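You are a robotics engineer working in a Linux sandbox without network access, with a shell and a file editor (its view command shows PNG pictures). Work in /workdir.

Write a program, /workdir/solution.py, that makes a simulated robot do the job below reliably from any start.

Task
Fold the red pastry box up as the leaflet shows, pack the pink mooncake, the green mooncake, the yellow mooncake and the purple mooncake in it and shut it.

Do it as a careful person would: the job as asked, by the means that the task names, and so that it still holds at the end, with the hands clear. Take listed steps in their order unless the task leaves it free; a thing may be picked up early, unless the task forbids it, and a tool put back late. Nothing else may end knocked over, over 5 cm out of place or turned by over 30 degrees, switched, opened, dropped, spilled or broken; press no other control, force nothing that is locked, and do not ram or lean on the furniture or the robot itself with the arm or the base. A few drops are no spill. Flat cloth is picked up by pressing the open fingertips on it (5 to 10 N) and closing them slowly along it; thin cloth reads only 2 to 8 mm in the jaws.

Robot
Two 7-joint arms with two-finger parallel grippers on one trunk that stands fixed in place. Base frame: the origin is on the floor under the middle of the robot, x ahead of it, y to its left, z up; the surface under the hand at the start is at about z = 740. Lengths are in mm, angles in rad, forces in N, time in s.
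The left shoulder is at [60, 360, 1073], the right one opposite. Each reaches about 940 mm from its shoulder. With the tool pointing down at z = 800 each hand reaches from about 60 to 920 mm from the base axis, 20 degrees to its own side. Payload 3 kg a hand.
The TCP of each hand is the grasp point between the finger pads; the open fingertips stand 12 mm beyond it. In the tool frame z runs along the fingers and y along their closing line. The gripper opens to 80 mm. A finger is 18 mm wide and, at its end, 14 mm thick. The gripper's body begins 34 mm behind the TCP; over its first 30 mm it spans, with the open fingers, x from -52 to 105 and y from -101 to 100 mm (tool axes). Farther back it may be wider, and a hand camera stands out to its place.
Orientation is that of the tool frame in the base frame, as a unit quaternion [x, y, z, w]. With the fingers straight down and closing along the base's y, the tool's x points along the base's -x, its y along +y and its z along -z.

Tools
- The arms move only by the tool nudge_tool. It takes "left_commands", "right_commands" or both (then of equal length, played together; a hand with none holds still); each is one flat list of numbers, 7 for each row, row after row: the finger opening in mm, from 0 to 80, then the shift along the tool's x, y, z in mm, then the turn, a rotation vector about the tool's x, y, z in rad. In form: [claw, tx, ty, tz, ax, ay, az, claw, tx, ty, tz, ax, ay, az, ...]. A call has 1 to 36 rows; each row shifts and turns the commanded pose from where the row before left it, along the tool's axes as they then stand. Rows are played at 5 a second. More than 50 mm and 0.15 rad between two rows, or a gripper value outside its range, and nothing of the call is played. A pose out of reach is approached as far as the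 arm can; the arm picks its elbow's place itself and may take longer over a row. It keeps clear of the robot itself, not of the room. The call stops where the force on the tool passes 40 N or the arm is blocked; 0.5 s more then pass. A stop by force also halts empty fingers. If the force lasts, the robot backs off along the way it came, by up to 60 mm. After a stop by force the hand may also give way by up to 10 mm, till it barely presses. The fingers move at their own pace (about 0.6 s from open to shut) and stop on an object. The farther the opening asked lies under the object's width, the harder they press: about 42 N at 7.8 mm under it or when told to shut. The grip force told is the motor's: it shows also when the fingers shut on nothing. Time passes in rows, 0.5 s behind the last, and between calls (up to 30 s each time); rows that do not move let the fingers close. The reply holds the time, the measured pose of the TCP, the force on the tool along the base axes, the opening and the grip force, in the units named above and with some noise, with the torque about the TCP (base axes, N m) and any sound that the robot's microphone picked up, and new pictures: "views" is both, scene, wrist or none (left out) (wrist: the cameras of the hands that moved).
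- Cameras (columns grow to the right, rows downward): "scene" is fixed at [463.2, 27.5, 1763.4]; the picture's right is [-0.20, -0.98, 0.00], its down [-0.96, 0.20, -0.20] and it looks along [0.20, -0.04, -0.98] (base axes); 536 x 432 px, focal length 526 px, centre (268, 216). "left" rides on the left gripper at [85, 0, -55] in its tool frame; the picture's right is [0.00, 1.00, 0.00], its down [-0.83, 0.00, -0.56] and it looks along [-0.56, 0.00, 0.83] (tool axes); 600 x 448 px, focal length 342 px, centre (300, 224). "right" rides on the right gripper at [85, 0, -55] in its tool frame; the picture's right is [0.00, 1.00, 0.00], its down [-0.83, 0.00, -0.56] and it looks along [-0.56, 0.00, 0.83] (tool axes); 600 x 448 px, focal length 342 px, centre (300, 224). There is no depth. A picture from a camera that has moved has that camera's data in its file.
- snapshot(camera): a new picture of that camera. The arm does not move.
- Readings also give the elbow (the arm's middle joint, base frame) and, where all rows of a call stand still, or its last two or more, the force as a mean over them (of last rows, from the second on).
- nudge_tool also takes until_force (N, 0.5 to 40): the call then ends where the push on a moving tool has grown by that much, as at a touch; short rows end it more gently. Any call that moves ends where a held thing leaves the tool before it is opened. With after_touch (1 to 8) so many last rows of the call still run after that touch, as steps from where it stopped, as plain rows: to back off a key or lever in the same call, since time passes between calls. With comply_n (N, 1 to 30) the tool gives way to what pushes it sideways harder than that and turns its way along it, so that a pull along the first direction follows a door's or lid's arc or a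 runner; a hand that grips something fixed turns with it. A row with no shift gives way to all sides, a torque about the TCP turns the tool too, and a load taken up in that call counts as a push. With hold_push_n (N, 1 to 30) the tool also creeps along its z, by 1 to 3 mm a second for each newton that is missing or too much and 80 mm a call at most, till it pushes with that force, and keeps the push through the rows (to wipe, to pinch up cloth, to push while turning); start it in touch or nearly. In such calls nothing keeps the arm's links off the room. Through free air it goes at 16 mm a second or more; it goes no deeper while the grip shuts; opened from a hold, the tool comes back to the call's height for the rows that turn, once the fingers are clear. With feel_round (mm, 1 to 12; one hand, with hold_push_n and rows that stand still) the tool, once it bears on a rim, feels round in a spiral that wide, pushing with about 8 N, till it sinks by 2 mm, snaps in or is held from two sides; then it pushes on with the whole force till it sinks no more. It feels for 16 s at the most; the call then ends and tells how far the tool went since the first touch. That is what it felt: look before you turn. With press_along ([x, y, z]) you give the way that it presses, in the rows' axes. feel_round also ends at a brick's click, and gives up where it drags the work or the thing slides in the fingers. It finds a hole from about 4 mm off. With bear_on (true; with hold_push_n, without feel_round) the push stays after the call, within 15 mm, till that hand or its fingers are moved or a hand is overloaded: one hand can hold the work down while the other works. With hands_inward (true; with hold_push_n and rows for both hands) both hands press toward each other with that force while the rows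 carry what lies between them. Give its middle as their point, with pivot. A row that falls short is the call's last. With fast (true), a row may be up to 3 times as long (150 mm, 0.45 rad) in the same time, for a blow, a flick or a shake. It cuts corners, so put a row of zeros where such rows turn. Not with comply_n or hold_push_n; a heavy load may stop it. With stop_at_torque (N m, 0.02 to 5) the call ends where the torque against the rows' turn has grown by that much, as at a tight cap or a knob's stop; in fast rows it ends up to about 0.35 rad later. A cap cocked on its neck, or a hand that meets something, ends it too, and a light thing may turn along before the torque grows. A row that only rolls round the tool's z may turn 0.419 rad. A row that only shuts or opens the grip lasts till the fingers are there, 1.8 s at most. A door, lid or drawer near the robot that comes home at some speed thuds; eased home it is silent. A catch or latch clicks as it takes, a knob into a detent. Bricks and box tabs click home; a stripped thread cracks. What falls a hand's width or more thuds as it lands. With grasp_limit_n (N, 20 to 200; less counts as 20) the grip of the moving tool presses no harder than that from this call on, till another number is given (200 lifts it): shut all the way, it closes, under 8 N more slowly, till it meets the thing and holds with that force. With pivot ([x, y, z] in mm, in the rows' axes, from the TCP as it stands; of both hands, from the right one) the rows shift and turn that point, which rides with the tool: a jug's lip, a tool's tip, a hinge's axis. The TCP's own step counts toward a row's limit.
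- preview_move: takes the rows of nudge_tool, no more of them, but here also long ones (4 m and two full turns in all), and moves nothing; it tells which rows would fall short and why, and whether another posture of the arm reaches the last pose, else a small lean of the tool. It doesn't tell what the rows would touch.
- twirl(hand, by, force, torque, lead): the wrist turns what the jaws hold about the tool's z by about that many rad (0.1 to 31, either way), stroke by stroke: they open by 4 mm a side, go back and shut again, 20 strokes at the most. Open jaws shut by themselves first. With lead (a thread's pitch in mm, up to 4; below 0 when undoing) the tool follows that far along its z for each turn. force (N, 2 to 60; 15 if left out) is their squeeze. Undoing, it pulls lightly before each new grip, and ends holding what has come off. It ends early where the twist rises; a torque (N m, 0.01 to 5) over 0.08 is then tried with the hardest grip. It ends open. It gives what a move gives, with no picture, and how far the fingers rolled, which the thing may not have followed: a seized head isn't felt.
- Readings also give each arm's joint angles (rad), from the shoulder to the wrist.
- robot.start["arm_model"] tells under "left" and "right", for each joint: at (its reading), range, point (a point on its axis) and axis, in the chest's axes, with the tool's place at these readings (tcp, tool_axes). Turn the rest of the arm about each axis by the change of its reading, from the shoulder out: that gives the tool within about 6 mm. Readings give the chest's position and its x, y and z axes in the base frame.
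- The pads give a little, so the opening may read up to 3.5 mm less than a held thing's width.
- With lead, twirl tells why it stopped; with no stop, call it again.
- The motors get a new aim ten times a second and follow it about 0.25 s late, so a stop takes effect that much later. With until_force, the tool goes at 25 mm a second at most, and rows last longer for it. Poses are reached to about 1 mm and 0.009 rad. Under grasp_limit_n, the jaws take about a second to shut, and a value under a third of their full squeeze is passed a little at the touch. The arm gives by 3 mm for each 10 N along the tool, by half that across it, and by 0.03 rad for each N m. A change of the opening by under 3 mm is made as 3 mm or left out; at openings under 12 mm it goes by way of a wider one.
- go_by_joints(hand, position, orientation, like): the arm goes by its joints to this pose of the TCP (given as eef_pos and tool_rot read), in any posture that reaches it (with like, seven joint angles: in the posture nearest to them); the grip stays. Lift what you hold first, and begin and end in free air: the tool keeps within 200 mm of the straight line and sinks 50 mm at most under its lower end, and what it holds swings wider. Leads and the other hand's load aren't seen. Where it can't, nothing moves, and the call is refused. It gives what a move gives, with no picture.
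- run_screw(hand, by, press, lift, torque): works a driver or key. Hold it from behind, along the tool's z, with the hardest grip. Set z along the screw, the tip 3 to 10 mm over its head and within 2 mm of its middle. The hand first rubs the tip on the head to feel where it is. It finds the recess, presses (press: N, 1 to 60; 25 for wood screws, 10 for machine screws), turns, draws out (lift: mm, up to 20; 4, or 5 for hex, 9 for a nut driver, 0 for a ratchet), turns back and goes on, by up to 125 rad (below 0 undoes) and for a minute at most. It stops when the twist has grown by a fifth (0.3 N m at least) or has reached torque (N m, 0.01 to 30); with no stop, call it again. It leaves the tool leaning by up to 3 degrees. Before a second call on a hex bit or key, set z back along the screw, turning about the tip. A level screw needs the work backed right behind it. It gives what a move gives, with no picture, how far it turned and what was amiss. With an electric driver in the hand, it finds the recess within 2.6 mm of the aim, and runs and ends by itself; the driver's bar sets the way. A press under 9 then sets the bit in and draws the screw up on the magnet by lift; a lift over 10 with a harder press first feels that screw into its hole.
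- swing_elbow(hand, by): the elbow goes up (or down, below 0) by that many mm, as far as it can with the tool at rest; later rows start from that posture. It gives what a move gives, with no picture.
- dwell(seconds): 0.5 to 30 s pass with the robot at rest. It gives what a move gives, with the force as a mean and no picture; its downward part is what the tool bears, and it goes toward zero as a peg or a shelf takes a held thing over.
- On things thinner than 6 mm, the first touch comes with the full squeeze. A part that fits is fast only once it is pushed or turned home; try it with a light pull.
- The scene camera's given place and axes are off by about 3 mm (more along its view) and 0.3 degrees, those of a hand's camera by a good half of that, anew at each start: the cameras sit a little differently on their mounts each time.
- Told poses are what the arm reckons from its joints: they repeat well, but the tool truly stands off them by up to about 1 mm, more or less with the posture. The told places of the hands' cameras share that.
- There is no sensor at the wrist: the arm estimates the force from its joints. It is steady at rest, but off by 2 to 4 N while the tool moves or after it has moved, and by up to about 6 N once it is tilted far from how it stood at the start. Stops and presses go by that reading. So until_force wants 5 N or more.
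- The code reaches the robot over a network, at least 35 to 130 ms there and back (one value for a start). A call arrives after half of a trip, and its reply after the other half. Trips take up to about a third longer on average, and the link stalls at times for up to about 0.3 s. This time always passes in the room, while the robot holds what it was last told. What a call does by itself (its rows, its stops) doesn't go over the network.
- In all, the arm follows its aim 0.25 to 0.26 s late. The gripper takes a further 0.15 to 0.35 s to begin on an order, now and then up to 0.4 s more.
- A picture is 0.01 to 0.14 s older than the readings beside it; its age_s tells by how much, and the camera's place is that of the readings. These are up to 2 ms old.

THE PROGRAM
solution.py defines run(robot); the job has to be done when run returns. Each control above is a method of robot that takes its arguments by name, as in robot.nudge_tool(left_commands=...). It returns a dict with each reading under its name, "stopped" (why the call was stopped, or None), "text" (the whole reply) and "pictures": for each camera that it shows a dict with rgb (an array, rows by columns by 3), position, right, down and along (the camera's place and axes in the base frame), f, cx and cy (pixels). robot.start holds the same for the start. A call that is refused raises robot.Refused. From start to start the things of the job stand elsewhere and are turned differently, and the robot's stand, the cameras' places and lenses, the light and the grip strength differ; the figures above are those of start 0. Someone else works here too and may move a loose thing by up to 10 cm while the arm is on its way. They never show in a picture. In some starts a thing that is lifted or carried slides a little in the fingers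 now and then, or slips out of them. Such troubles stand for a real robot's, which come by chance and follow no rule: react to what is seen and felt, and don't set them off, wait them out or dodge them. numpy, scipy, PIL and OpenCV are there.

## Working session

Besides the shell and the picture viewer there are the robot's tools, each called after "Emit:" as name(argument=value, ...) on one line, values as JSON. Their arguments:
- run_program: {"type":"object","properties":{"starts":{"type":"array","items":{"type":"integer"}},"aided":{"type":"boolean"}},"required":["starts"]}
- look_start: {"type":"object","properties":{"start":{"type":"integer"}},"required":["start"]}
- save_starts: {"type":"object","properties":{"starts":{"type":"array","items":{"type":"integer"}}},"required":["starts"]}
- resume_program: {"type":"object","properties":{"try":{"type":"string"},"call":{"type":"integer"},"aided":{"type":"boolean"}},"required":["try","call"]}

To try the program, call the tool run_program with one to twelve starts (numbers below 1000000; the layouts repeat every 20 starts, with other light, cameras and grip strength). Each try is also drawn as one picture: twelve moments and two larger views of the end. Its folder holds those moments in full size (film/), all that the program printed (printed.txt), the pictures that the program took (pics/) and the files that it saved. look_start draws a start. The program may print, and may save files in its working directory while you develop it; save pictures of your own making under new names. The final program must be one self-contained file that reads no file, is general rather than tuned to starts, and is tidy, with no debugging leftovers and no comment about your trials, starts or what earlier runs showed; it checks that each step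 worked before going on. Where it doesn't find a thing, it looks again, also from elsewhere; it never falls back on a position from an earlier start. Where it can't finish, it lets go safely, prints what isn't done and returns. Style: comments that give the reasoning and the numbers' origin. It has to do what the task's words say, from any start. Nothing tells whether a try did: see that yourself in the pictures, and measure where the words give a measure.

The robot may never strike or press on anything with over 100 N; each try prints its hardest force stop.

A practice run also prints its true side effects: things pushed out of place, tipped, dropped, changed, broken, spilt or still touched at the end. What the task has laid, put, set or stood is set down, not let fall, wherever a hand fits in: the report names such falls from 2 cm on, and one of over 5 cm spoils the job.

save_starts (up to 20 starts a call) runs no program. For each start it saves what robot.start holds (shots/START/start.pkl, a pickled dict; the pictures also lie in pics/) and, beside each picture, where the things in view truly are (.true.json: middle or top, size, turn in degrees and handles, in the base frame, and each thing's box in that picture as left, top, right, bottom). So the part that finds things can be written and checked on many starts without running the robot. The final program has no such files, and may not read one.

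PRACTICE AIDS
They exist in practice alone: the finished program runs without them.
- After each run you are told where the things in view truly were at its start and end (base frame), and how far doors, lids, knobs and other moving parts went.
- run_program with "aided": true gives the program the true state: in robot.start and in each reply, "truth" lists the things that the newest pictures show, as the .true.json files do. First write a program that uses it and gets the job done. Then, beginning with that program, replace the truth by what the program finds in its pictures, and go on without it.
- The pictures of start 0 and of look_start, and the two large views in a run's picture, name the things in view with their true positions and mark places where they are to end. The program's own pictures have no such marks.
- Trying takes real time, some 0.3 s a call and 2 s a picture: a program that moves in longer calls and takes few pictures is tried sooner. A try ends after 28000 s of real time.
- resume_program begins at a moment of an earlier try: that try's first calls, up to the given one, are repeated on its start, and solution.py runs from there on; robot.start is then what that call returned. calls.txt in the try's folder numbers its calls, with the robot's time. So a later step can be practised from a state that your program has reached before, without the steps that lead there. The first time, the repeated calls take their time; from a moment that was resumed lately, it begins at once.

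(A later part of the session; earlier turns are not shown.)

Emit:
run_program(starts=[6,13,14,19,7,8], aided=true)

```text
start 6: the program ran to its end; ended at 856 s after 439 calls; force stops 0; side effects: none; picture: runs/074_start6/film.png
truly, at the start (base frame, mm): red pastry box middle [691.0, -56.0, 750.0], turned 7.0 degrees; pink mooncake middle [630.0, 320.0, 760.0], turned 18.0 degrees; red pastry box inside top [690.0, -54.0, 752.0], turned 7.0 degrees; green mooncake middle [654.0, -318.0, 760.0], turned -150.0 degrees; yellow mooncake middle [797.0, 311.0, 760.0], turned -126.0 degrees; purple mooncake middle [778.0, -303.0, 760.0], turned -68.0 degrees; red pastry box left lid wing middle [572.0, 145.0, 750.0], turned to 0.0 degrees (shut 90.0, open 0.0); red pastry box lid flap middle [652.0, 251.0, 750.0], turned to 0.0 degrees (shut 90.0, open 0.0); red pastry box lid middle [664.0, 154.0, 750.0], turned to 0.0 degrees (shut 90.0, open 0.0); red pastry box left front ear middle [602.0, -176.0, 750.0], turned to -0.0 degrees (shut 90.0, open 0.0); red pastry box left back ear middle [575.0, 38.0, 750.0], turned to 0.0 degrees (shut 90.0, open 0.0); red pastry box inner wall middle [712.0, -222.0, 750.0], turned to 0.0 degrees (shut 90.0, open 0.0); red pastry box wall top middle [708.0, -193.0, 750.0], turned to -0.0 degrees (shut 90.0, open 0.0); red pastry box back wall middle [677.0, 51.0, 750.0], turned to -0.0 degrees (shut 90.0, open 0.0); red pastry box front wall middle [704.0, -163.0, 750.0], turned to -0.0 degrees (shut 90.0, open 0.0); red pastry box right lid wing middle [755.0, 168.0, 750.0], turned to 0.0 degrees (shut 90.0, open 0.0)
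truly, at the end (base frame, mm): red pastry box wall top middle [585.0, -208.0, 804.0], turned to 89.1 degrees (shut 90.0, open 0.0); red pastry box front wall middle [584.0, -211.0, 777.0], turned to 89.5 degrees (shut 90.0, open 0.0); red pastry box inner wall middle [586.0, -204.0, 777.0], turned to 90.1 degrees (shut 90.0, open 0.0); red pastry box lid flap middle [587.0, -200.0, 777.0], turned to 86.0 degrees (shut 90.0, open 0.0); red pastry box lid middle [604.0, -125.0, 801.0], turned to 93.8 degrees (shut 90.0, open 0.0); red pastry box left lid wing middle [533.0, -112.0, 781.0], turned to 90.6 degrees (shut 90.0, open 0.0); red pastry box left side middle [528.0, -115.0, 777.0], turned to 90.1 degrees (shut 90.0, open 0.0); red pastry box right lid wing middle [673.0, -144.0, 781.0], turned to 91.7 degrees (shut 90.0, open 0.0); red pastry box right side middle [677.0, -149.0, 777.0], turned to 90.3 degrees (shut 90.0, open 0.0); maple pastry board middle [671.0, 10.0, 744.0], turned -91.0 degrees; red pastry box back wall middle [621.0, -51.0, 777.0], turned to 87.9 degrees (shut 90.0, open 0.0); pastry box leaflet middle [998.0, 138.0, 873.0], turned -99.0 degrees
truly, parts that move: red pastry box left lid wing turns from 90 (shut) to 0 (open) degrees: 0 at the start, 0 to 163.3 on the way, 90.6 at the end; red pastry box lid flap turns from 90 (shut) to 0 (open) degrees: 0 at the start, -0.1 to 131 on the way, 86 at the end; red pastry box lid turns from 90 (shut) to 0 (open) degrees: 0 at the start, -4.7 to 93.8 on the way, 93.8 at the end; red pastry box left front ear turns from 90 (shut) to 0 (open) degrees: -0 at the start, -42.3 to 143.9 on the way, 89.6 at the end; red pastry box left back ear turns from 90 (shut) to 0 (open) degrees: 0 at the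 start, -42.6 to 159 on the way, 91.2 at the end; red pastry box inner wall turns from 90 (shut) to 0 (open) degrees: 0 at the start, 0 to 109.2 on the way, 90.1 at the end; red pastry box wall top turns from 90 (shut) to 0 (open) degrees: -0 at the start, -0.1 to 97.5 on the way, 89.1 at the end; red pastry box back wall turns from 90 (shut) to 0 (open) degrees: -0 at the start, -2.2 to 90.5 on the way, 87.9 at the end

start 13: the program ran to its end; ended at 790 s after 409 calls; force stops 0; side effects: none; picture: runs/074_start13/film.png
truly, at the start (base frame, mm): red pastry box middle [511.0, 96.0, 750.0], turned 169.0 degrees; pink mooncake middle [395.0, 320.0, 760.0], turned -162.0 degrees; red pastry box inside top [511.0, 95.0, 752.0], turned 169.0 degrees; green mooncake middle [409.0, -340.0, 760.0], turned 13.0 degrees; yellow mooncake middle [662.0, 328.0, 757.0], turned -18.0 degrees; purple mooncake middle [638.0, -425.0, 760.0], turned -75.0 degrees; pastry box leaflet middle [845.0, -65.0, 873.0], turned -77.0 degrees; red pastry box left lid wing middle [559.0, -132.0, 750.0], turned to 0.0 degrees (shut 90.0, open 0.0); red pastry box inner wall middle [544.0, 261.0, 750.0], turned to 0.0 degrees (shut 90.0, open 0.0); red pastry box right front ear middle [431.0, 222.0, 750.0], turned to -0.0 degrees (shut 90.0, open 0.0); red pastry box wall top middle [538.0, 232.0, 750.0], turned to 0.0 degrees (shut 90.0, open 0.0); red pastry box left back ear middle [591.0, -30.0, 750.0], turned to 0.0 degrees (shut 90.0, open 0.0); red pastry box front wall middle [532.0, 202.0, 750.0], turned to -0.0 degrees (shut 90.0, open 0.0); red pastry box lid middle [469.0, -111.0, 750.0], turned to 0.0 degrees (shut 90.0, open 0.0); maple pastry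 board middle [503.0, -51.0, 744.0], turned -88.0 degrees; red pastry box lid flap middle [450.0, -207.0, 750.0], turned to 0.0 degrees (shut 90.0, open 0.0)
truly, at the end (base frame, mm): red pastry box wall top middle [510.0, 172.0, 803.0], turned to 90.6 degrees (shut 90.0, open 0.0); red pastry box front wall middle [510.0, 175.0, 777.0], turned to 89.5 degrees (shut 90.0, open 0.0); red pastry box inner wall middle [510.0, 168.0, 777.0], turned to 88.6 degrees (shut 90.0, open 0.0); red pastry box lid flap middle [510.0, 164.0, 776.0], turned to 85.4 degrees (shut 90.0, open 0.0); red pastry box lid middle [513.0, 86.0, 801.0], turned to 94.4 degrees (shut 90.0, open 0.0); red pastry box right lid wing middle [441.0, 87.0, 780.0], turned to 90.1 degrees (shut 90.0, open 0.0); red pastry box right side middle [436.0, 91.0, 777.0], turned to 90.4 degrees (shut 90.0, open 0.0); red pastry box left lid wing middle [584.0, 91.0, 780.0], turned to 92.6 degrees (shut 90.0, open 0.0); red pastry box left side middle [588.0, 95.0, 777.0], turned to 91.4 degrees (shut 90.0, open 0.0); maple pastry board middle [503.0, -51.0, 744.0], turned -88.0 degrees; red pastry box back wall middle [515.0, 11.0, 777.0], turned to 87.7 degrees (shut 90.0, open 0.0); pastry box leaflet middle [845.0, -65.0, 873.0], turned -77.0 degrees
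truly, parts that move: red pastry box left lid wing turns from 90 (shut) to 0 (open) degrees: 0 at the start, 0 to 158.4 on the way, 92.6 at the end; red pastry box inner wall turns from 90 (shut) to 0 (open) degrees: 0 at the start, 0 to 109.2 on the way, 88.6 at the end; red pastry box right front ear turns from 90 (shut) to 0 (open) degrees: -0 at the start, -57.3 to 143.3 on the way, 89.6 at the end; red pastry box wall top turns from 90 (shut) to 0 (open) degrees: 0 at the start, 0 to 90.6 on the way, 90.6 at the end; red pastry box left back ear turns from 90 (shut) to 0 (open) degrees: 0 at the start, -43.7 to 158 on the way, 89.5 at the end; red pastry box front wall turns from 90 (shut) to 0 (open) degrees: -0 at the start, -1.4 to 90.6 on the way, 89.5 at the end; red pastry box lid turns from 90 (shut) to 0 (open) degrees: 0 at the start, -3 to 94.4 on the way, 94.4 at the end; red pastry box lid flap turns from 90 (shut) to 0 (open) degrees: 0 at the start, -0.1 to 126.9 on the way, 85.4 at the end

start 14: the program ran to its end; ended at 841 s after 446 calls; force stops 0; side effects: none; picture: runs/074_start14/film.png
truly, at the start (base frame, mm): red pastry box middle [562.0, 101.0, 750.0], turned 175.0 degrees; pink mooncake middle [486.0, 382.0, 760.0], turned -46.0 degrees; red pastry box inside top [562.0, 100.0, 752.0], turned 175.0 degrees; yellow mooncake middle [709.0, 347.0, 760.0], turned -29.0 degrees; purple mooncake middle [720.0, -279.0, 760.0], turned -105.0 degrees; red pastry box right front ear middle [469.0, 218.0, 750.0], turned to -0.0 degrees (shut 90.0, open 0.0); red pastry box left lid wing middle [634.0, -121.0, 750.0], turned to 0.0 degrees (shut 90.0, open 0.0); red pastry box wall top middle [575.0, 239.0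, 750.0], turned to -0.0 degrees (shut 90.0, open 0.0); red pastry box inner wall middle [578.0, 268.0, 750.0], turned to 0.0 degrees (shut 90.0, open 0.0); red pastry box lid flap middle [533.0, -207.0, 750.0], turned to 0.0 degrees (shut 90.0, open 0.0); red pastry box front wall middle [572.0, 209.0, 750.0], turned to -0.0 degrees (shut 90.0, open 0.0); red pastry box lid middle [542.0, -109.0, 750.0], turned to 0.0 degrees (shut 90.0, open 0.0); red pastry box right side middle [459.0, 111.0, 750.0], turned to -0.0 degrees (shut 90.0, open 0.0); red pastry box left back ear middle [654.0, -15.0, 750.0], turned to 0.0 degrees (shut 90.0, open 0.0); red pastry box left front ear middle [675.0, 199.0, 750.0], turned to -0.0 degrees (shut 90.0, open 0.0); red pastry box back wall middle [552.0, -6.0, 750.0], turned to -0.0 degrees (shut 90.0, open 0.0)
truly, at the end (base frame, mm): red pastry box middle [582.0, 152.0, 750.0], turned -175.0 degrees; red pastry box wall top middle [575.0, 230.0, 804.0], turned to 90.0 degrees (shut 90.0, open 0.0); red pastry box front wall middle [575.0, 233.0, 777.0], turned to 89.5 degrees (shut 90.0, open 0.0); red pastry box inner wall middle [576.0, 226.0, 777.0], turned to 89.2 degrees (shut 90.0, open 0.0); red pastry box lid flap middle [576.0, 222.0, 775.0], turned to 85.2 degrees (shut 90.0, open 0.0); red pastry box lid middle [582.0, 145.0, 800.0], turned to 94.6 degrees (shut 90.0, open 0.0); red pastry box right lid wing middle [511.0, 142.0, 780.0], turned to 90.7 degrees (shut 90.0, open 0.0); red pastry box right side middle [506.0, 146.0, 777.0], turned to 90.4 degrees (shut 90.0, open 0.0); red pastry box left lid wing middle [653.0, 153.0, 780.0], turned to 93.8 degrees (shut 90.0, open 0.0); red pastry box left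 side middle [658.0, 158.0, 777.0], turned to 90.8 degrees (shut 90.0, open 0.0); maple pastry board middle [592.0, 20.0, 744.0], turned -89.0 degrees; red pastry box back wall middle [588.0, 70.0, 777.0], turned to 87.8 degrees (shut 90.0, open 0.0); pastry box leaflet middle [920.0, 23.0, 873.0], turned -86.0 degrees
truly, parts that move: red pastry box right front ear turns from 90 (shut) to 0 (open) degrees: -0 at the start, -43.8 to 138.9 on the way, 89.6 at the end; red pastry box left lid wing turns from 90 (shut) to 0 (open) degrees: 0 at the start, 0 to 160.7 on the way, 93.8 at the end; red pastry box wall top turns from 90 (shut) to 0 (open) degrees: -0 at the start, -0 to 97.8 on the way, 90 at the end; red pastry box inner wall turns from 90 (shut) to 0 (open) degrees: 0 at the start, 0 to 109.4 on the way, 89.2 at the end; red pastry box lid flap turns from 90 (shut) to 0 (open) degrees: 0 at the start, -0.1 to 127.9 on the way, 85.2 at the end; red pastry box front wall turns from 90 (shut) to 0 (open) degrees: -0 at the start, -2.4 to 90.5 on the way, 89.5 at the end; red pastry box lid turns from 90 (shut) to 0 (open) degrees: 0 at the start, -4.7 to 94.6 on the way, 94.6 at the end; red pastry box right side turns from 90 (shut) to 0 (open) degrees: -0 at the start, -0 to 152.9 on the way, 90.4 at the end

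start 19: the program ran to its end; ended at 899 s after 466 calls; force stops 0; side effects: none; picture: runs/074_start19/film.png
truly, at the start (base frame, mm): red pastry box middle [548.0, 89.0, 750.0], turned 25.0 degrees; pink mooncake middle [488.0, 483.0, 760.0], turned -124.0 degrees; red pastry box inside top [548.0, 91.0, 752.0], turned 25.0 degrees; green mooncake middle [464.0, -190.0, 760.0], turned 136.0 degrees; yellow mooncake middle [685.0, 254.0, 760.0], turned -88.0 degrees; purple mooncake middle [676.0, -165.0, 760.0], turned -101.0 degrees; red pastry box inner wall middle [619.0, -63.0, 750.0], turned to 0.0 degrees (shut 90.0, open 0.0); red pastry box lid middle [460.0, 281.0, 750.0], turned to -0.0 degrees (shut 90.0, open 0.0); red pastry box wall top middle [606.0, -36.0, 750.0], turned to -0.0 degrees (shut 90.0, open 0.0); red pastry box left lid wing middle [375.0, 245.0, 750.0], turned to 0.0 degrees (shut 90.0, open 0.0); red pastry box lid flap middle [419.0, 370.0, 750.0], turned to 0.0 degrees (shut 90.0, open 0.0); red pastry box back wall middle [503.0, 187.0, 750.0], turned to -0.0 degrees (shut 90.0, open 0.0); red pastry box right lid wing middle [543.0, 323.0, 750.0], turned to 0.0 degrees (shut 90.0, open 0.0); red pastry box front wall middle [594.0, -9.0, 750.0], turned to -0.0 degrees (shut 90.0, open 0.0); red pastry box left back ear middle [410.0, 144.0, 750.0], turned to 0.0 degrees (shut 90.0, open 0.0); red pastry box right front ear middle [687.0, 35.0, 750.0], turned to -0.0 degrees (shut 90.0, open 0.0)
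truly, at the end (base frame, mm): red pastry box inside top [472.0, -41.0, 752.0], turned 0.0 degrees; red pastry box wall top middle [472.0, -121.0, 804.0], turned to 89.3 degrees (shut 90.0, open 0.0); red pastry box front wall middle [472.0, -125.0, 777.0], turned to 89.5 degrees (shut 90.0, open 0.0); red pastry box inner wall middle [472.0, -118.0, 777.0], turned to 89.9 degrees (shut 90.0, open 0.0); red pastry box lid flap middle [472.0, -113.0, 776.0], turned to 85.4 degrees (shut 90.0, open 0.0); red pastry box lid middle [472.0, -36.0, 801.0], turned to 94.4 degrees (shut 90.0, open 0.0); red pastry box left lid wing middle [400.0, -39.0, 780.0], turned to 90.4 degrees (shut 90.0, open 0.0); red pastry box left side middle [396.0, -43.0, 777.0], turned to 91.0 degrees (shut 90.0, open 0.0); red pastry box right lid wing middle [542.0, -38.0, 780.0], turned to 94.0 degrees (shut 90.0, open 0.0); red pastry box right side middle [548.0, -43.0, 777.0], turned to 91.2 degrees (shut 90.0, open 0.0); red pastry box back wall middle [472.0, 40.0, 777.0], turned to 87.8 degrees (shut 90.0, open 0.0); maple pastry board middle [531.0, 105.0, 744.0], turned -89.0 degrees
truly, parts that move: red pastry box inner wall turns from 90 (shut) to 0 (open) degrees: 0 at the start, 0 to 109.1 on the way, 89.9 at the end; red pastry box lid turns from 90 (shut) to 0 (open) degrees: -0 at the start, -3 to 94.4 on the way, 94.4 at the end; red pastry box wall top turns from 90 (shut) to 0 (open) degrees: -0 at the start, -0.1 to 97.6 on the way, 89.3 at the end; red pastry box left lid wing turns from 90 (shut) to 0 (open) degrees: 0 at the start, 0 to 165 on the way, 90.4 at the end; red pastry box lid flap turns from 90 (shut) to 0 (open) degrees: 0 at the start, -0.1 to 126.6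 on the way, 85.4 at the end; red pastry box back wall turns from 90 (shut) to 0 (open) degrees: -0 at the start, -1.7 to 90.6 on the way, 87.8 at the end; red pastry box right lid wing turns from 90 (shut) to 0 (open) degrees: 0 at the start, 0 to 160.6 on the way, 94 at the end; red pastry box front wall turns from 90 (shut) to 0 (open) degrees: -0 at the start, -0.8 to 90.7 on the way, 89.5 at the end

start 7: the program ran to its end; ended at 785 s after 415 calls; force stops 0; side effects: none; picture: runs/074_start7/film.png
truly, at the start (base frame, mm): red pastry box middle [615.0, 104.0, 750.0], turned 179.0 degrees; pink mooncake middle [531.0, 357.0, 760.0], turned 143.0 degrees; red pastry box inside top [615.0, 103.0, 752.0], turned 179.0 degrees; green mooncake middle [645.0, -369.0, 760.0], turned -159.0 degrees; yellow mooncake middle [672.0, 368.0, 760.0], turned -30.0 degrees; purple mooncake middle [753.0, -222.0, 760.0], turned 84.0 degrees; red pastry box right front ear middle [514.0, 214.0, 750.0], turned to -0.0 degrees (shut 90.0, open 0.0); red pastry box wall top middle [617.0, 242.0, 750.0], turned to -0.0 degrees (shut 90.0, open 0.0); red pastry box front wall middle [617.0, 213.0, 750.0], turned to -0.0 degrees (shut 90.0, open 0.0); red pastry box right side middle [512.0, 106.0, 750.0], turned to -0.0 degrees (shut 90.0, open 0.0); red pastry box inner wall middle [618.0, 272.0, 750.0], turned to 0.0 degrees (shut 90.0, open 0.0); red pastry box right lid wing middle [518.0, -108.0, 750.0], turned to 0.0 degrees (shut 90.0, open 0.0); red pastry box lid flap middle [609.0, -205.0, 750.0], turned to 0.0 degrees (shut 90.0, open 0.0); red pastry box lid middle [611.0, -107.0, 750.0], turned to 0.0 degrees (shut 90.0, open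 0.0); red pastry box right back ear middle [510.0, -1.0, 750.0], turned to 0.0 degrees (shut 90.0, open 0.0); red pastry box left front ear middle [720.0, 210.0, 750.0], turned to -0.0 degrees (shut 90.0, open 0.0)
truly, at the end (base frame, mm): red pastry box wall top middle [574.0, 200.0, 803.0], turned to 91.0 degrees (shut 90.0, open 0.0); red pastry box front wall middle [574.0, 203.0, 777.0], turned to 89.5 degrees (shut 90.0, open 0.0); red pastry box inner wall middle [574.0, 196.0, 777.0], turned to 88.2 degrees (shut 90.0, open 0.0); red pastry box lid flap middle [574.0, 192.0, 776.0], turned to 85.7 degrees (shut 90.0, open 0.0); red pastry box lid middle [573.0, 114.0, 801.0], turned to 94.1 degrees (shut 90.0, open 0.0); red pastry box right lid wing middle [501.0, 118.0, 780.0], turned to 90.0 degrees (shut 90.0, open 0.0); red pastry box right side middle [496.0, 122.0, 777.0], turned to 90.0 degrees (shut 90.0, open 0.0); red pastry box left lid wing middle [643.0, 116.0, 780.0], turned to 95.4 degrees (shut 90.0, open 0.0); red pastry box left side middle [649.0, 121.0, 777.0], turned to 91.4 degrees (shut 90.0, open 0.0); red pastry box back wall middle [572.0, 39.0, 777.0], turned to 87.8 degrees (shut 90.0, open 0.0); maple pastry board middle [614.0, 10.0, 744.0], turned -91.0 degrees; pastry box leaflet middle [924.0, -38.0, 873.0], turned -98.0 degrees
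truly, parts that move: red pastry box right front ear turns from 90 (shut) to 0 (open) degrees: -0 at the start, -39.5 to 145.2 on the way, 89.6 at the end; red pastry box wall top turns from 90 (shut) to 0 (open) degrees: -0 at the start, -0.1 to 97.9 on the way, 91 at the end; red pastry box front wall turns from 90 (shut) to 0 (open) degrees: -0 at the start, -0.1 to 90.6 on the way, 89.5 at the end; red pastry box right side turns from 90 (shut) to 0 (open) degrees: -0 at the start, -0 to 151.7 on the way, 90 at the end; red pastry box inner wall turns from 90 (shut) to 0 (open) degrees: 0 at the start, 0 to 108.8 on the way, 88.2 at the end; red pastry box right lid wing turns from 90 (shut) to 0 (open) degrees: 0 at the start, 0 to 161.3 on the way, 90 at the end; red pastry box lid flap turns from 90 (shut) to 0 (open) degrees: 0 at the start, -0.1 to 129.8 on the way, 85.7 at the end; red pastry box lid turns from 90 (shut) to 0 (open) degrees: 0 at the start, -2.9 to 94.3 on the way, 94.1 at the end

start 8: the program ran to its end; ended at 1011 s after 540 calls; force stops 0; side effects: none; picture: runs/074_start8/film.png
truly, at the start (base frame, mm): red pastry box middle [600.0, 194.0, 750.0], turned 180.0 degrees; pink mooncake middle [533.0, 462.0, 760.0], turned 48.0 degrees; red pastry box inside top [600.0, 192.0, 752.0], turned 180.0 degrees; green mooncake middle [529.0, -209.0, 760.0], turned -76.0 degrees; yellow mooncake middle [767.0, 422.0, 758.0], turned 95.0 degrees; purple mooncake middle [778.0, -201.0, 756.0], turned -165.0 degrees; red pastry box right lid wing middle [508.0, -21.0, 750.0], turned to 0.0 degrees (shut 90.0, open 0.0); red pastry box right front ear middle [497.0, 301.0, 750.0], turned to -0.0 degrees (shut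 90.0, open 0.0); red pastry box lid middle [600.0, -18.0, 750.0], turned to 0.0 degrees (shut 90.0, open 0.0); red pastry box right side middle [497.0, 194.0, 750.0], turned to -0.0 degrees (shut 90.0, open 0.0); red pastry box right back ear middle [497.0, 86.0, 750.0], turned to 0.0 degrees (shut 90.0, open 0.0); red pastry box lid flap middle [600.0, -116.0, 750.0], turned to 0.0 degrees (shut 90.0, open 0.0); red pastry box front wall middle [600.0, 302.0, 750.0], turned to -0.0 degrees (shut 90.0, open 0.0); red pastry box wall top middle [600.0, 332.0, 750.0], turned to 0.0 degrees (shut 90.0, open 0.0); red pastry box inner wall middle [600.0, 361.0, 750.0], turned to 0.0 degrees (shut 90.0, open 0.0); red pastry box back wall middle [600.0, 85.0, 750.0], turned to -0.0 degrees (shut 90.0, open 0.0)
truly, at the end (base frame, mm): red pastry box middle [596.0, 159.0, 751.0], turned -176.0 degrees; red pastry box wall top middle [590.0, 238.0, 803.0], turned to 94.9 degrees (shut 90.0, open 0.0); red pastry box lid flap middle [591.0, 229.0, 783.0], turned to 87.8 degrees (shut 90.0, open 0.0); red pastry box front wall middle [590.0, 241.0, 777.0], turned to 89.5 degrees (shut 90.0, open 0.0); red pastry box inner wall middle [591.0, 234.0, 777.0], turned to 84.3 degrees (shut 90.0, open 0.0); red pastry box lid middle [597.0, 152.0, 804.0], turned to 91.8 degrees (shut 90.0, open 0.0); red pastry box right lid wing middle [525.0, 151.0, 784.0], turned to 90.2 degrees (shut 90.0, open 0.0); red pastry box left side middle [672.0, 165.0, 777.0], turned to 91.3 degrees (shut 90.0, open 0.0); red pastry box right side middle [520.0, 154.0, 777.0], turned to 90.1 degrees (shut 90.0, open 0.0); red pastry box back wall middle [602.0, 77.0, 777.0], turned to 87.6 degrees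 (shut 90.0, open 0.0); maple pastry board middle [601.0, 100.0, 744.0], turned -90.0 degrees; pastry box leaflet middle [924.0, 110.0, 873.0], turned -91.0 degrees
truly, parts that move: red pastry box right lid wing turns from 90 (shut) to 0 (open) degrees: 0 at the start, 0 to 163.6 on the way, 90.2 at the end; red pastry box right front ear turns from 90 (shut) to 0 (open) degrees: -0 at the start, -57.5 to 143.4 on the way, 89.6 at the end; red pastry box lid turns from 90 (shut) to 0 (open) degrees: 0 at the start, -2.8 to 92.6 on the way, 91.8 at the end; red pastry box right side turns from 90 (shut) to 0 (open) degrees: -0 at the start, -0 to 156.9 on the way, 90.1 at the end; red pastry box right back ear turns from 90 (shut) to 0 (open) degrees: 0 at the start, -57.8 to 158.7 on the way, 90.1 at the end; red pastry box lid flap turns from 90 (shut) to 0 (open) degrees: 0 at the start, -0.1 to 138.2 on the way, 87.8 at the end; red pastry box front wall turns from 90 (shut) to 0 (open) degrees: -0 at the start, -1.4 to 90.7 on the way, 89.5 at the end; red pastry box wall top turns from 90 (shut) to 0 (open) degrees: 0 at the start, 0 to 97.7 on the way, 94.9 at the end
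the lid's flap: the fingertip did not come down on the board
shutting the box: the lid does not stay shut
shutting the box: the lid's end was not felt
shutting the box: the lid's end was not felt
shutting the box: the lid's end was not felt
```

```bash
cd /workdir && ./st 074_start8 9 60 | cut -c1-120 | grep -v "hold<\|let_go\|release<"; G="FIT.*(flap|lid|wing)" ./lg 6 | tr '\n' ' ' | sed -E 's/FIT moved [0-9.]+ err [-0-9.,]+ //g; s/.workdir.runs./\n/g'; echo; grep -n "lid [0-9-]*(" -B5 runs/074_start8/log.txt | cut -c1-120; ls runs/074_start8/v4[5-9]*
```

```text
/workdir/runs/074_start8
STEP 9 the lid's flap call 238
239 travel<overview:617 t513 l e1,-1,0 F1,-1,-1 r e0,1,2 F0,0,0 | 
FIT moved 1.6 err 1.8,-0.6,0.0 
PLAN 0,0,-2deg lack 1.5804019904760764 [16]
242 travel<make_room:617 t519 l e0,0,0 F1,-1,-1 r e0,0,0 F0,0,0 | 
243 make_room<lid_flap:893 t520 l e0,-1,0 F1,-1,-1 w7.3/0.1 | 
244 make_room<lid_flap:895 t523 l e1,-1,0 F1,-1,-1 w3.0/17.2 | box=592,167,750,180,t0
245 make_room<lid_flap:897 t524 l e1,-1,0 F1,-1,-1 | 
248 travel<overview:617 t531 l e1,-1,0 F0,-1,0 r e-1,1,-1 F-1,0,1 | 
FIT moved 2.1 err 1.7,-1.1,-0.0 
PLAN None lack 0.0 []
251 travel<pin:617 t537 l e0,1,-1 F1,-1,0 r e0,1,0 F0,0,1 | 
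FIT moved 0.8 err 1.8,-1.1,-0.3 
256 travel<feel_edge:617 t545 (l e3,0,11 F-2,4,24 r e-1,1,1 F0,0,0 w28.4/0.0 | 
257 feel_edge<prise:929 t546 (l e4,-2,11 F1,1,21 r e0,5,4 F-2,7,9 | box=593,165,750,180,t0
PRINT the lid's flap: the fingertip did not come down on the board
262 travel<overview:617 t559 l e0,-1,0 F0,0,0 r e1,2,0 F1,1,0 | 
FIT moved 3.2 err 2.0,-1.0,-0.2 
PLAN None lack 0.0 []
265 travel<pin:617 t565 l e1,0,0 F1,0,0 r e0,1,1 F-1,1,0 | 
FIT moved 0.7 err 1.7,-1.3,-0.3 
270 travel<feel_edge:617 t574 (l e2,0,11 F-3,5,26 r e-1,0,-1 F0,1,0 | box=594,163,750,180,t0
271 feel_edge<prise:929 t576 (l e2,0,11 F-2,4,24 r e0,1,2 F-3,1,8 | 
272 feel_edge<prise:939 t578 (l e3,-1,11 F-2,4,25 r e0,-4,0 F-2,-10,5 | 
273 prise<lid_flap:950 t581 (l e3,0,11 F-1,5,25 r e0,-4,0 F-1,-9,6 | FL=46
274 lid_flap:1196 t582 (l e3,0,11 F-2,6,25 r e0,2,-1 F0,1,0 | FL=19
275 travel<lid_flap:617 t587 (l e3,-1,11 F-1,4,24 r e0,1,-1 F0,0,-1 | 
276 crease<lid_flap:960 t588 (l e3,-1,11 F0,4,24 r e0,-3,1 F-2,-8,4 | FL=32
277 crease<lid_flap:962 t591 (l e3,-1,11 F0,4,24 r e0,0,0 F-1,-3,2 | FL=130
278 dwell<crease:551 t595 (l e3,-1,11 F0,4,24 | 
279 crease<lid_flap:964 t597 (l e3,-1,12 F0,3,24 r e-1,0,-1 F0,-1,0 | FL=74
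282 travel<overview:617 t604 l e1,-1,0 F2,0,-1 r e0,-1,-1 F-1,-1,0 | 
FIT moved 1.1 err 1.5,-0.9,0.2 flap 74(74)

074_start13/ near wing 95(96) far wing 93(93) flap 71(72) lid 88(94) 
074_start14/ near wing 2(5) near wing 96(98) far wing 95(94) flap 71(72) FIT moved 1.5 lid 88 
074_start19/ near wing 96(97) far wing 95(94) flap 72(72) lid 88(94) 
074_start6/ near wing 2(4) near wing 95(96) far wing 92(92) flap 97(74) lid 88(94) 
074_start7/ near wing 93(95) far wing 95(96) flap 74(73) FIT moved 0.9 lid 88 
074_start8/ near wing 96(96) far wing 94(94) flap 74(74) lid 96(93) the lid's flap: the fingertip did not come down on the board shutting the box: the lid does not stay shut shutting the box: the lid's end was not felt shutting the box: the lid's end was not felt shutting the box: the lid's end was not felt 
515-432 lower_lid<shut:1426 t844 r e0,1,0 F-1,0,0 | 
516-433 dwell<shut:551 t849 | 
517-434 travel<look:617 t853 l e1,-1,0 F1,0,0 r e0,0,-1 F0,0,1 | 
518-435 look<shut:838 t0 left | 
519-436 look<shut:838 t0 right | 
520:FIT moved 15.9 err 0.8,-1.3,-0.0 lid 96(93)
runs/074_start8/v475.pkl
runs/074_start8/v476.pkl
runs/074_start8/v481.pkl
```

```bash
cd /workdir && ls && wc -l src/*.py box.py && cat mk && cat src/a_model.py
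```

```text
__pycache__
box.py
col.py
dev.py
ed.py
job.py
lastpics.py
lay.py
lg
lib0.py
lib1.py
lib2.py
mk
mock.py
mont.py
mp.py
outl.py
ov.py
pics
runs
shots
smoke.py
solution.py
src
st
start0
t1.py
t2.py
t3.py
t4.py
tc.py
tl.py
tr.py
tv.py
v
vis0.py
whole.py
   188 src/a_model.py
   309 src/b_vision.py
   147 src/c_rig.py
   111 src/d_plan.py
   450 src/e_job.py
   297 src/f_pack.py
  1502 box.py
  3004 total
#!/bin/bash
cd /workdir; cat src/[a-f]_*.py > box.py; python3 -m pyflakes box.py 2>/dev/null; python3 -m py_compile box.py
"""Fold the red pastry box, pack the four mooncakes in it and shut it.

Lengths are in mm, forces in N and angles in degrees unless a name says otherwise.

Most places are given in the box's frame: its origin lies on the board under the middle of the
box's floor, u runs across the blank away from the robot, v along it toward the lid, z up.  The
hand on the lid's side is the "rear" hand, the other one the "front" hand.  As a rule one hand
holds the card down while the other folds it.
"""
from collections import namedtuple
from contextlib import suppress
from functools import partial

import cv2
import numpy as np
from scipy.spatial import cKDTree
from scipy.spatial.transform import Rotation

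HANDS = ("left", "right")
CAKES = ("pink", "green", "yellow", "purple")
Z = np.array([0.0, 0.0, 1.0])

# The room: the task gives the table's height, the rest is the size of the things on it.
TABLE_Z = 740.0
BOARD_Z = 749.0
BOARD_HALF = np.array([160.0, 380.0])
CAKE_RADIUS, CAKE_HEIGHT = 23.5, 22.0
CARD = 3.0
LEAFLET_HALF, LEAFLET_HEIGHT, LEAFLET_SLOPE = 210.0, 265.0, 0.51  # an A3 sheet that leans back by 27

# The gripper, from the robot's description: the tips stand 12 beyond the TCP, and a finger is 18
# wide and, pad included, 13.5 thick at its tip.
TIP, FINGER_HALF, FINGER = 12.0, 9.0, 13.5
SHOULDER = {"left": np.array([60.0, 360.0, 1073.0]), "right": np.array([60.0, -360.0, 1073.0])}
# The arm gives 3 mm for 10 N along the tool; pads and card add a little.
STIFFNESS = 2.6
# The lightest grip on offer.  It holds card well, and lets it slide in the jaws at some 25 N.
CARD_GRIP, NO_GRIP_LIMIT = 20.0, 200.0


class Trouble(Exception):
    """Something that keeps the present step from being finished."""


def sin(degrees):
    return np.sin(np.radians(degrees))


def cos(degrees):
    return np.cos(np.radians(degrees))


def unit(vector):
    return np.asarray(vector, float) / np.linalg.norm(vector)


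def turned(rotvec_rad):
    return Rotation.from_rotvec(np.asarray(rotvec_rad, float)).as_matrix()


def turn_between(first, second):
    """The rotation vector (rad, in the first one's axes) from one orientation to another."""
    return Rotation.from_matrix(first.T @ second).as_rotvec()


def wrapped(degrees):
    return (degrees + 180) % 360 - 180


def pointing_down(toward_camera):
    """The tool's axes with the fingers straight down and the camera on the given side."""
    x = unit(toward_camera)
    return np.column_stack([x, np.cross(-Z, x), -Z])


# ----------------------------------------------------------------------------------- the blank

Panel = namedtuple("Panel", "parent hinge outward outline")
Pose = namedtuple("Pose", "p R w")  # the TCP, the tool's axes and the opening

# The blank's creases and lengths, measured on its outline.
SIDE_U, WALL = 76.5, 53.0
EAR_V = 78.3
END_V = 81.5
INNER_END_V = -192.0
LID_V, LID = 134.7, 153.0
FLAP_V, FLAP = 287.6, 43.4
WING_U, WING = 72.0, 43.0
RIM = WALL + 1.5


def blank_panels():
    """Each panel with its parent, a point of its crease, the way it extends, and its outline."""
    def strip(half, v0, v1):
        return [(-half, v0), (half, v0), (half, v1), (-half, v1)]

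    panels = {
        "floor": Panel(None, None, None, strip(SIDE_U, -END_V, END_V)),
        "front wall": Panel("floor", (0, -END_V), (0, -1), strip(77.5, -134.5, -END_V)),
        "wall top": Panel("front wall", (0, -134.5), (0, -1), strip(74, -141.3, -134.5)),
        "inner wall": Panel("wall top", (0, -141.3), (0, -1),
                            [(-70.7, -191.7), (70.7, -191.7), (74, -141.3), (-74, -141.3)]),
        "back wall": Panel("floor", (0, END_V), (0, 1), strip(77.5, END_V, LID_V)),
        "lid": Panel("back wall", (0, LID_V), (0, 1), strip(72.5, LID_V, FLAP_V)),
        "flap": Panel("lid", (0, FLAP_V), (0, 1),
                      [(-67, FLAP_V), (67, FLAP_V), (55.5, 331.7), (-55.5, 331.7)]),
    }
    wall = [(SIDE_U, -79), (129.6, -79), (129.6, 79), (SIDE_U, 79)]
    ear = [(80, EAR_V), (127.3, EAR_V), (127.3, 118), (117, 137.6), (80, 137.6)]
    wing = [(WING_U, 141), (84.3, 146), (95, 156), (106.7, 172.7), (116.5, 192), (116.7, 263),
            (WING_U, 281)]
    for side, s in (("near", -1), ("far", 1)):
        panels[f"{side} wall"] = Panel("floor", (s * SIDE_U, 0), (s, 0),
                                       [(s * u, v) for u, v in wall])
        panels[f"{side} wing"] = Panel("lid", (s * WING_U, 0), (s, 0),
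                                       [(s * u, v) for u, v in wing])
        for end, e in (("front", -1), ("back", 1)):
            panels[f"{side} {end} ear"] = Panel(f"{side} wall", (0, e * EAR_V), (0, e),
                                                [(s * u, e * v) for u, v in ear])
    return panels


PANELS = blank_panels()
CREASES = [name for name, panel in PANELS.items() if panel.parent]
SLABS = {name: np.array([(u, v, z) for z in (0, CARD) for u, v in panel.outline], float)
         for name, panel in PANELS.items()}
SIDE_NAME = {-1: "near", 1: "far"}


class Frame:
    """A frame on the board: its origin, and the heading of its v axis in the base frame."""

    def __init__(self, x, y, heading):
        self.place = np.array([x, y, heading], float)
        self.origin = np.array([x, y, BOARD_Z])
        self.v = np.array([cos(heading), sin(heading), 0.0])
        self.u = np.cross(self.v, Z) * (1 if self.v[1] > 0 else -1)
        self.axes = np.array([self.u, self.v, Z])

    def way(self, u, v, z=0.0):
        return np.array([u, v, z]) @ self.axes

    def point(self, u, v, z=0.0):
        return self.origin + self.way(u, v, z)

    def local(self, points):
        return (np.asarray(points) - self.origin) @ self.axes.T


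class Box(Frame):
    """The box's place and the angles of its creases (0 is flat)."""

    def __init__(self, x, y, heading, angles=None):
        super().__init__(x, y, heading)
        self.angles = dict(angles or dict.fromkeys(CREASES, 0.0))
        self.rear, self.front = HANDS if self.v[1] > 0 else HANDS[::-1]

    def folded(self, angles):
        return Box(*self.place, {**self.angles, **angles})

    def shape(self):
        """The corners of every panel, in the box's frame."""
        moves, corners = {None: (np.eye(3), np.zeros(3))}, {}
        for name, panel in PANELS.items():
            R, t = moves[panel.parent]
            if panel.parent:
                out, angle = np.array([*panel.outward, 0.0]), self.angles[name]
                hinge = np.array([*panel.hinge, CARD / 2])
                fold = (np.eye(3) + (cos(angle) - 1) * (np.outer(out, out) + np.outer(Z, Z))
                        + sin(angle) * (np.outer(Z, out) - np.outer(out, Z)))
                R, t = R @ fold, t + R @ (hinge - fold @ hinge)
            moves[name] = R, t
            corners[name] = SLABS[name] @ R.T + t
        return corners

    def corners(self):
        """The corners of every panel, in the base frame."""
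        return [self.origin + c @ self.axes for c in self.shape().values()]

    def tool(self, camera, lean=(0, 0)):
        """The tool's axes, fingers down: its camera toward (u, v), its wrist leant to (u, v)."""
        return turned(np.radians(np.cross(Z, self.way(*lean)))) @ pointing_down(self.way(*camera))

    def pose(self, place, R, w=0.0, at=(0, 0, TIP)):
        """The pose that puts the tool's point `at` on the box's point `place`."""
        return Pose(self.point(*place) - R @ np.array(at, float), R, w)
```

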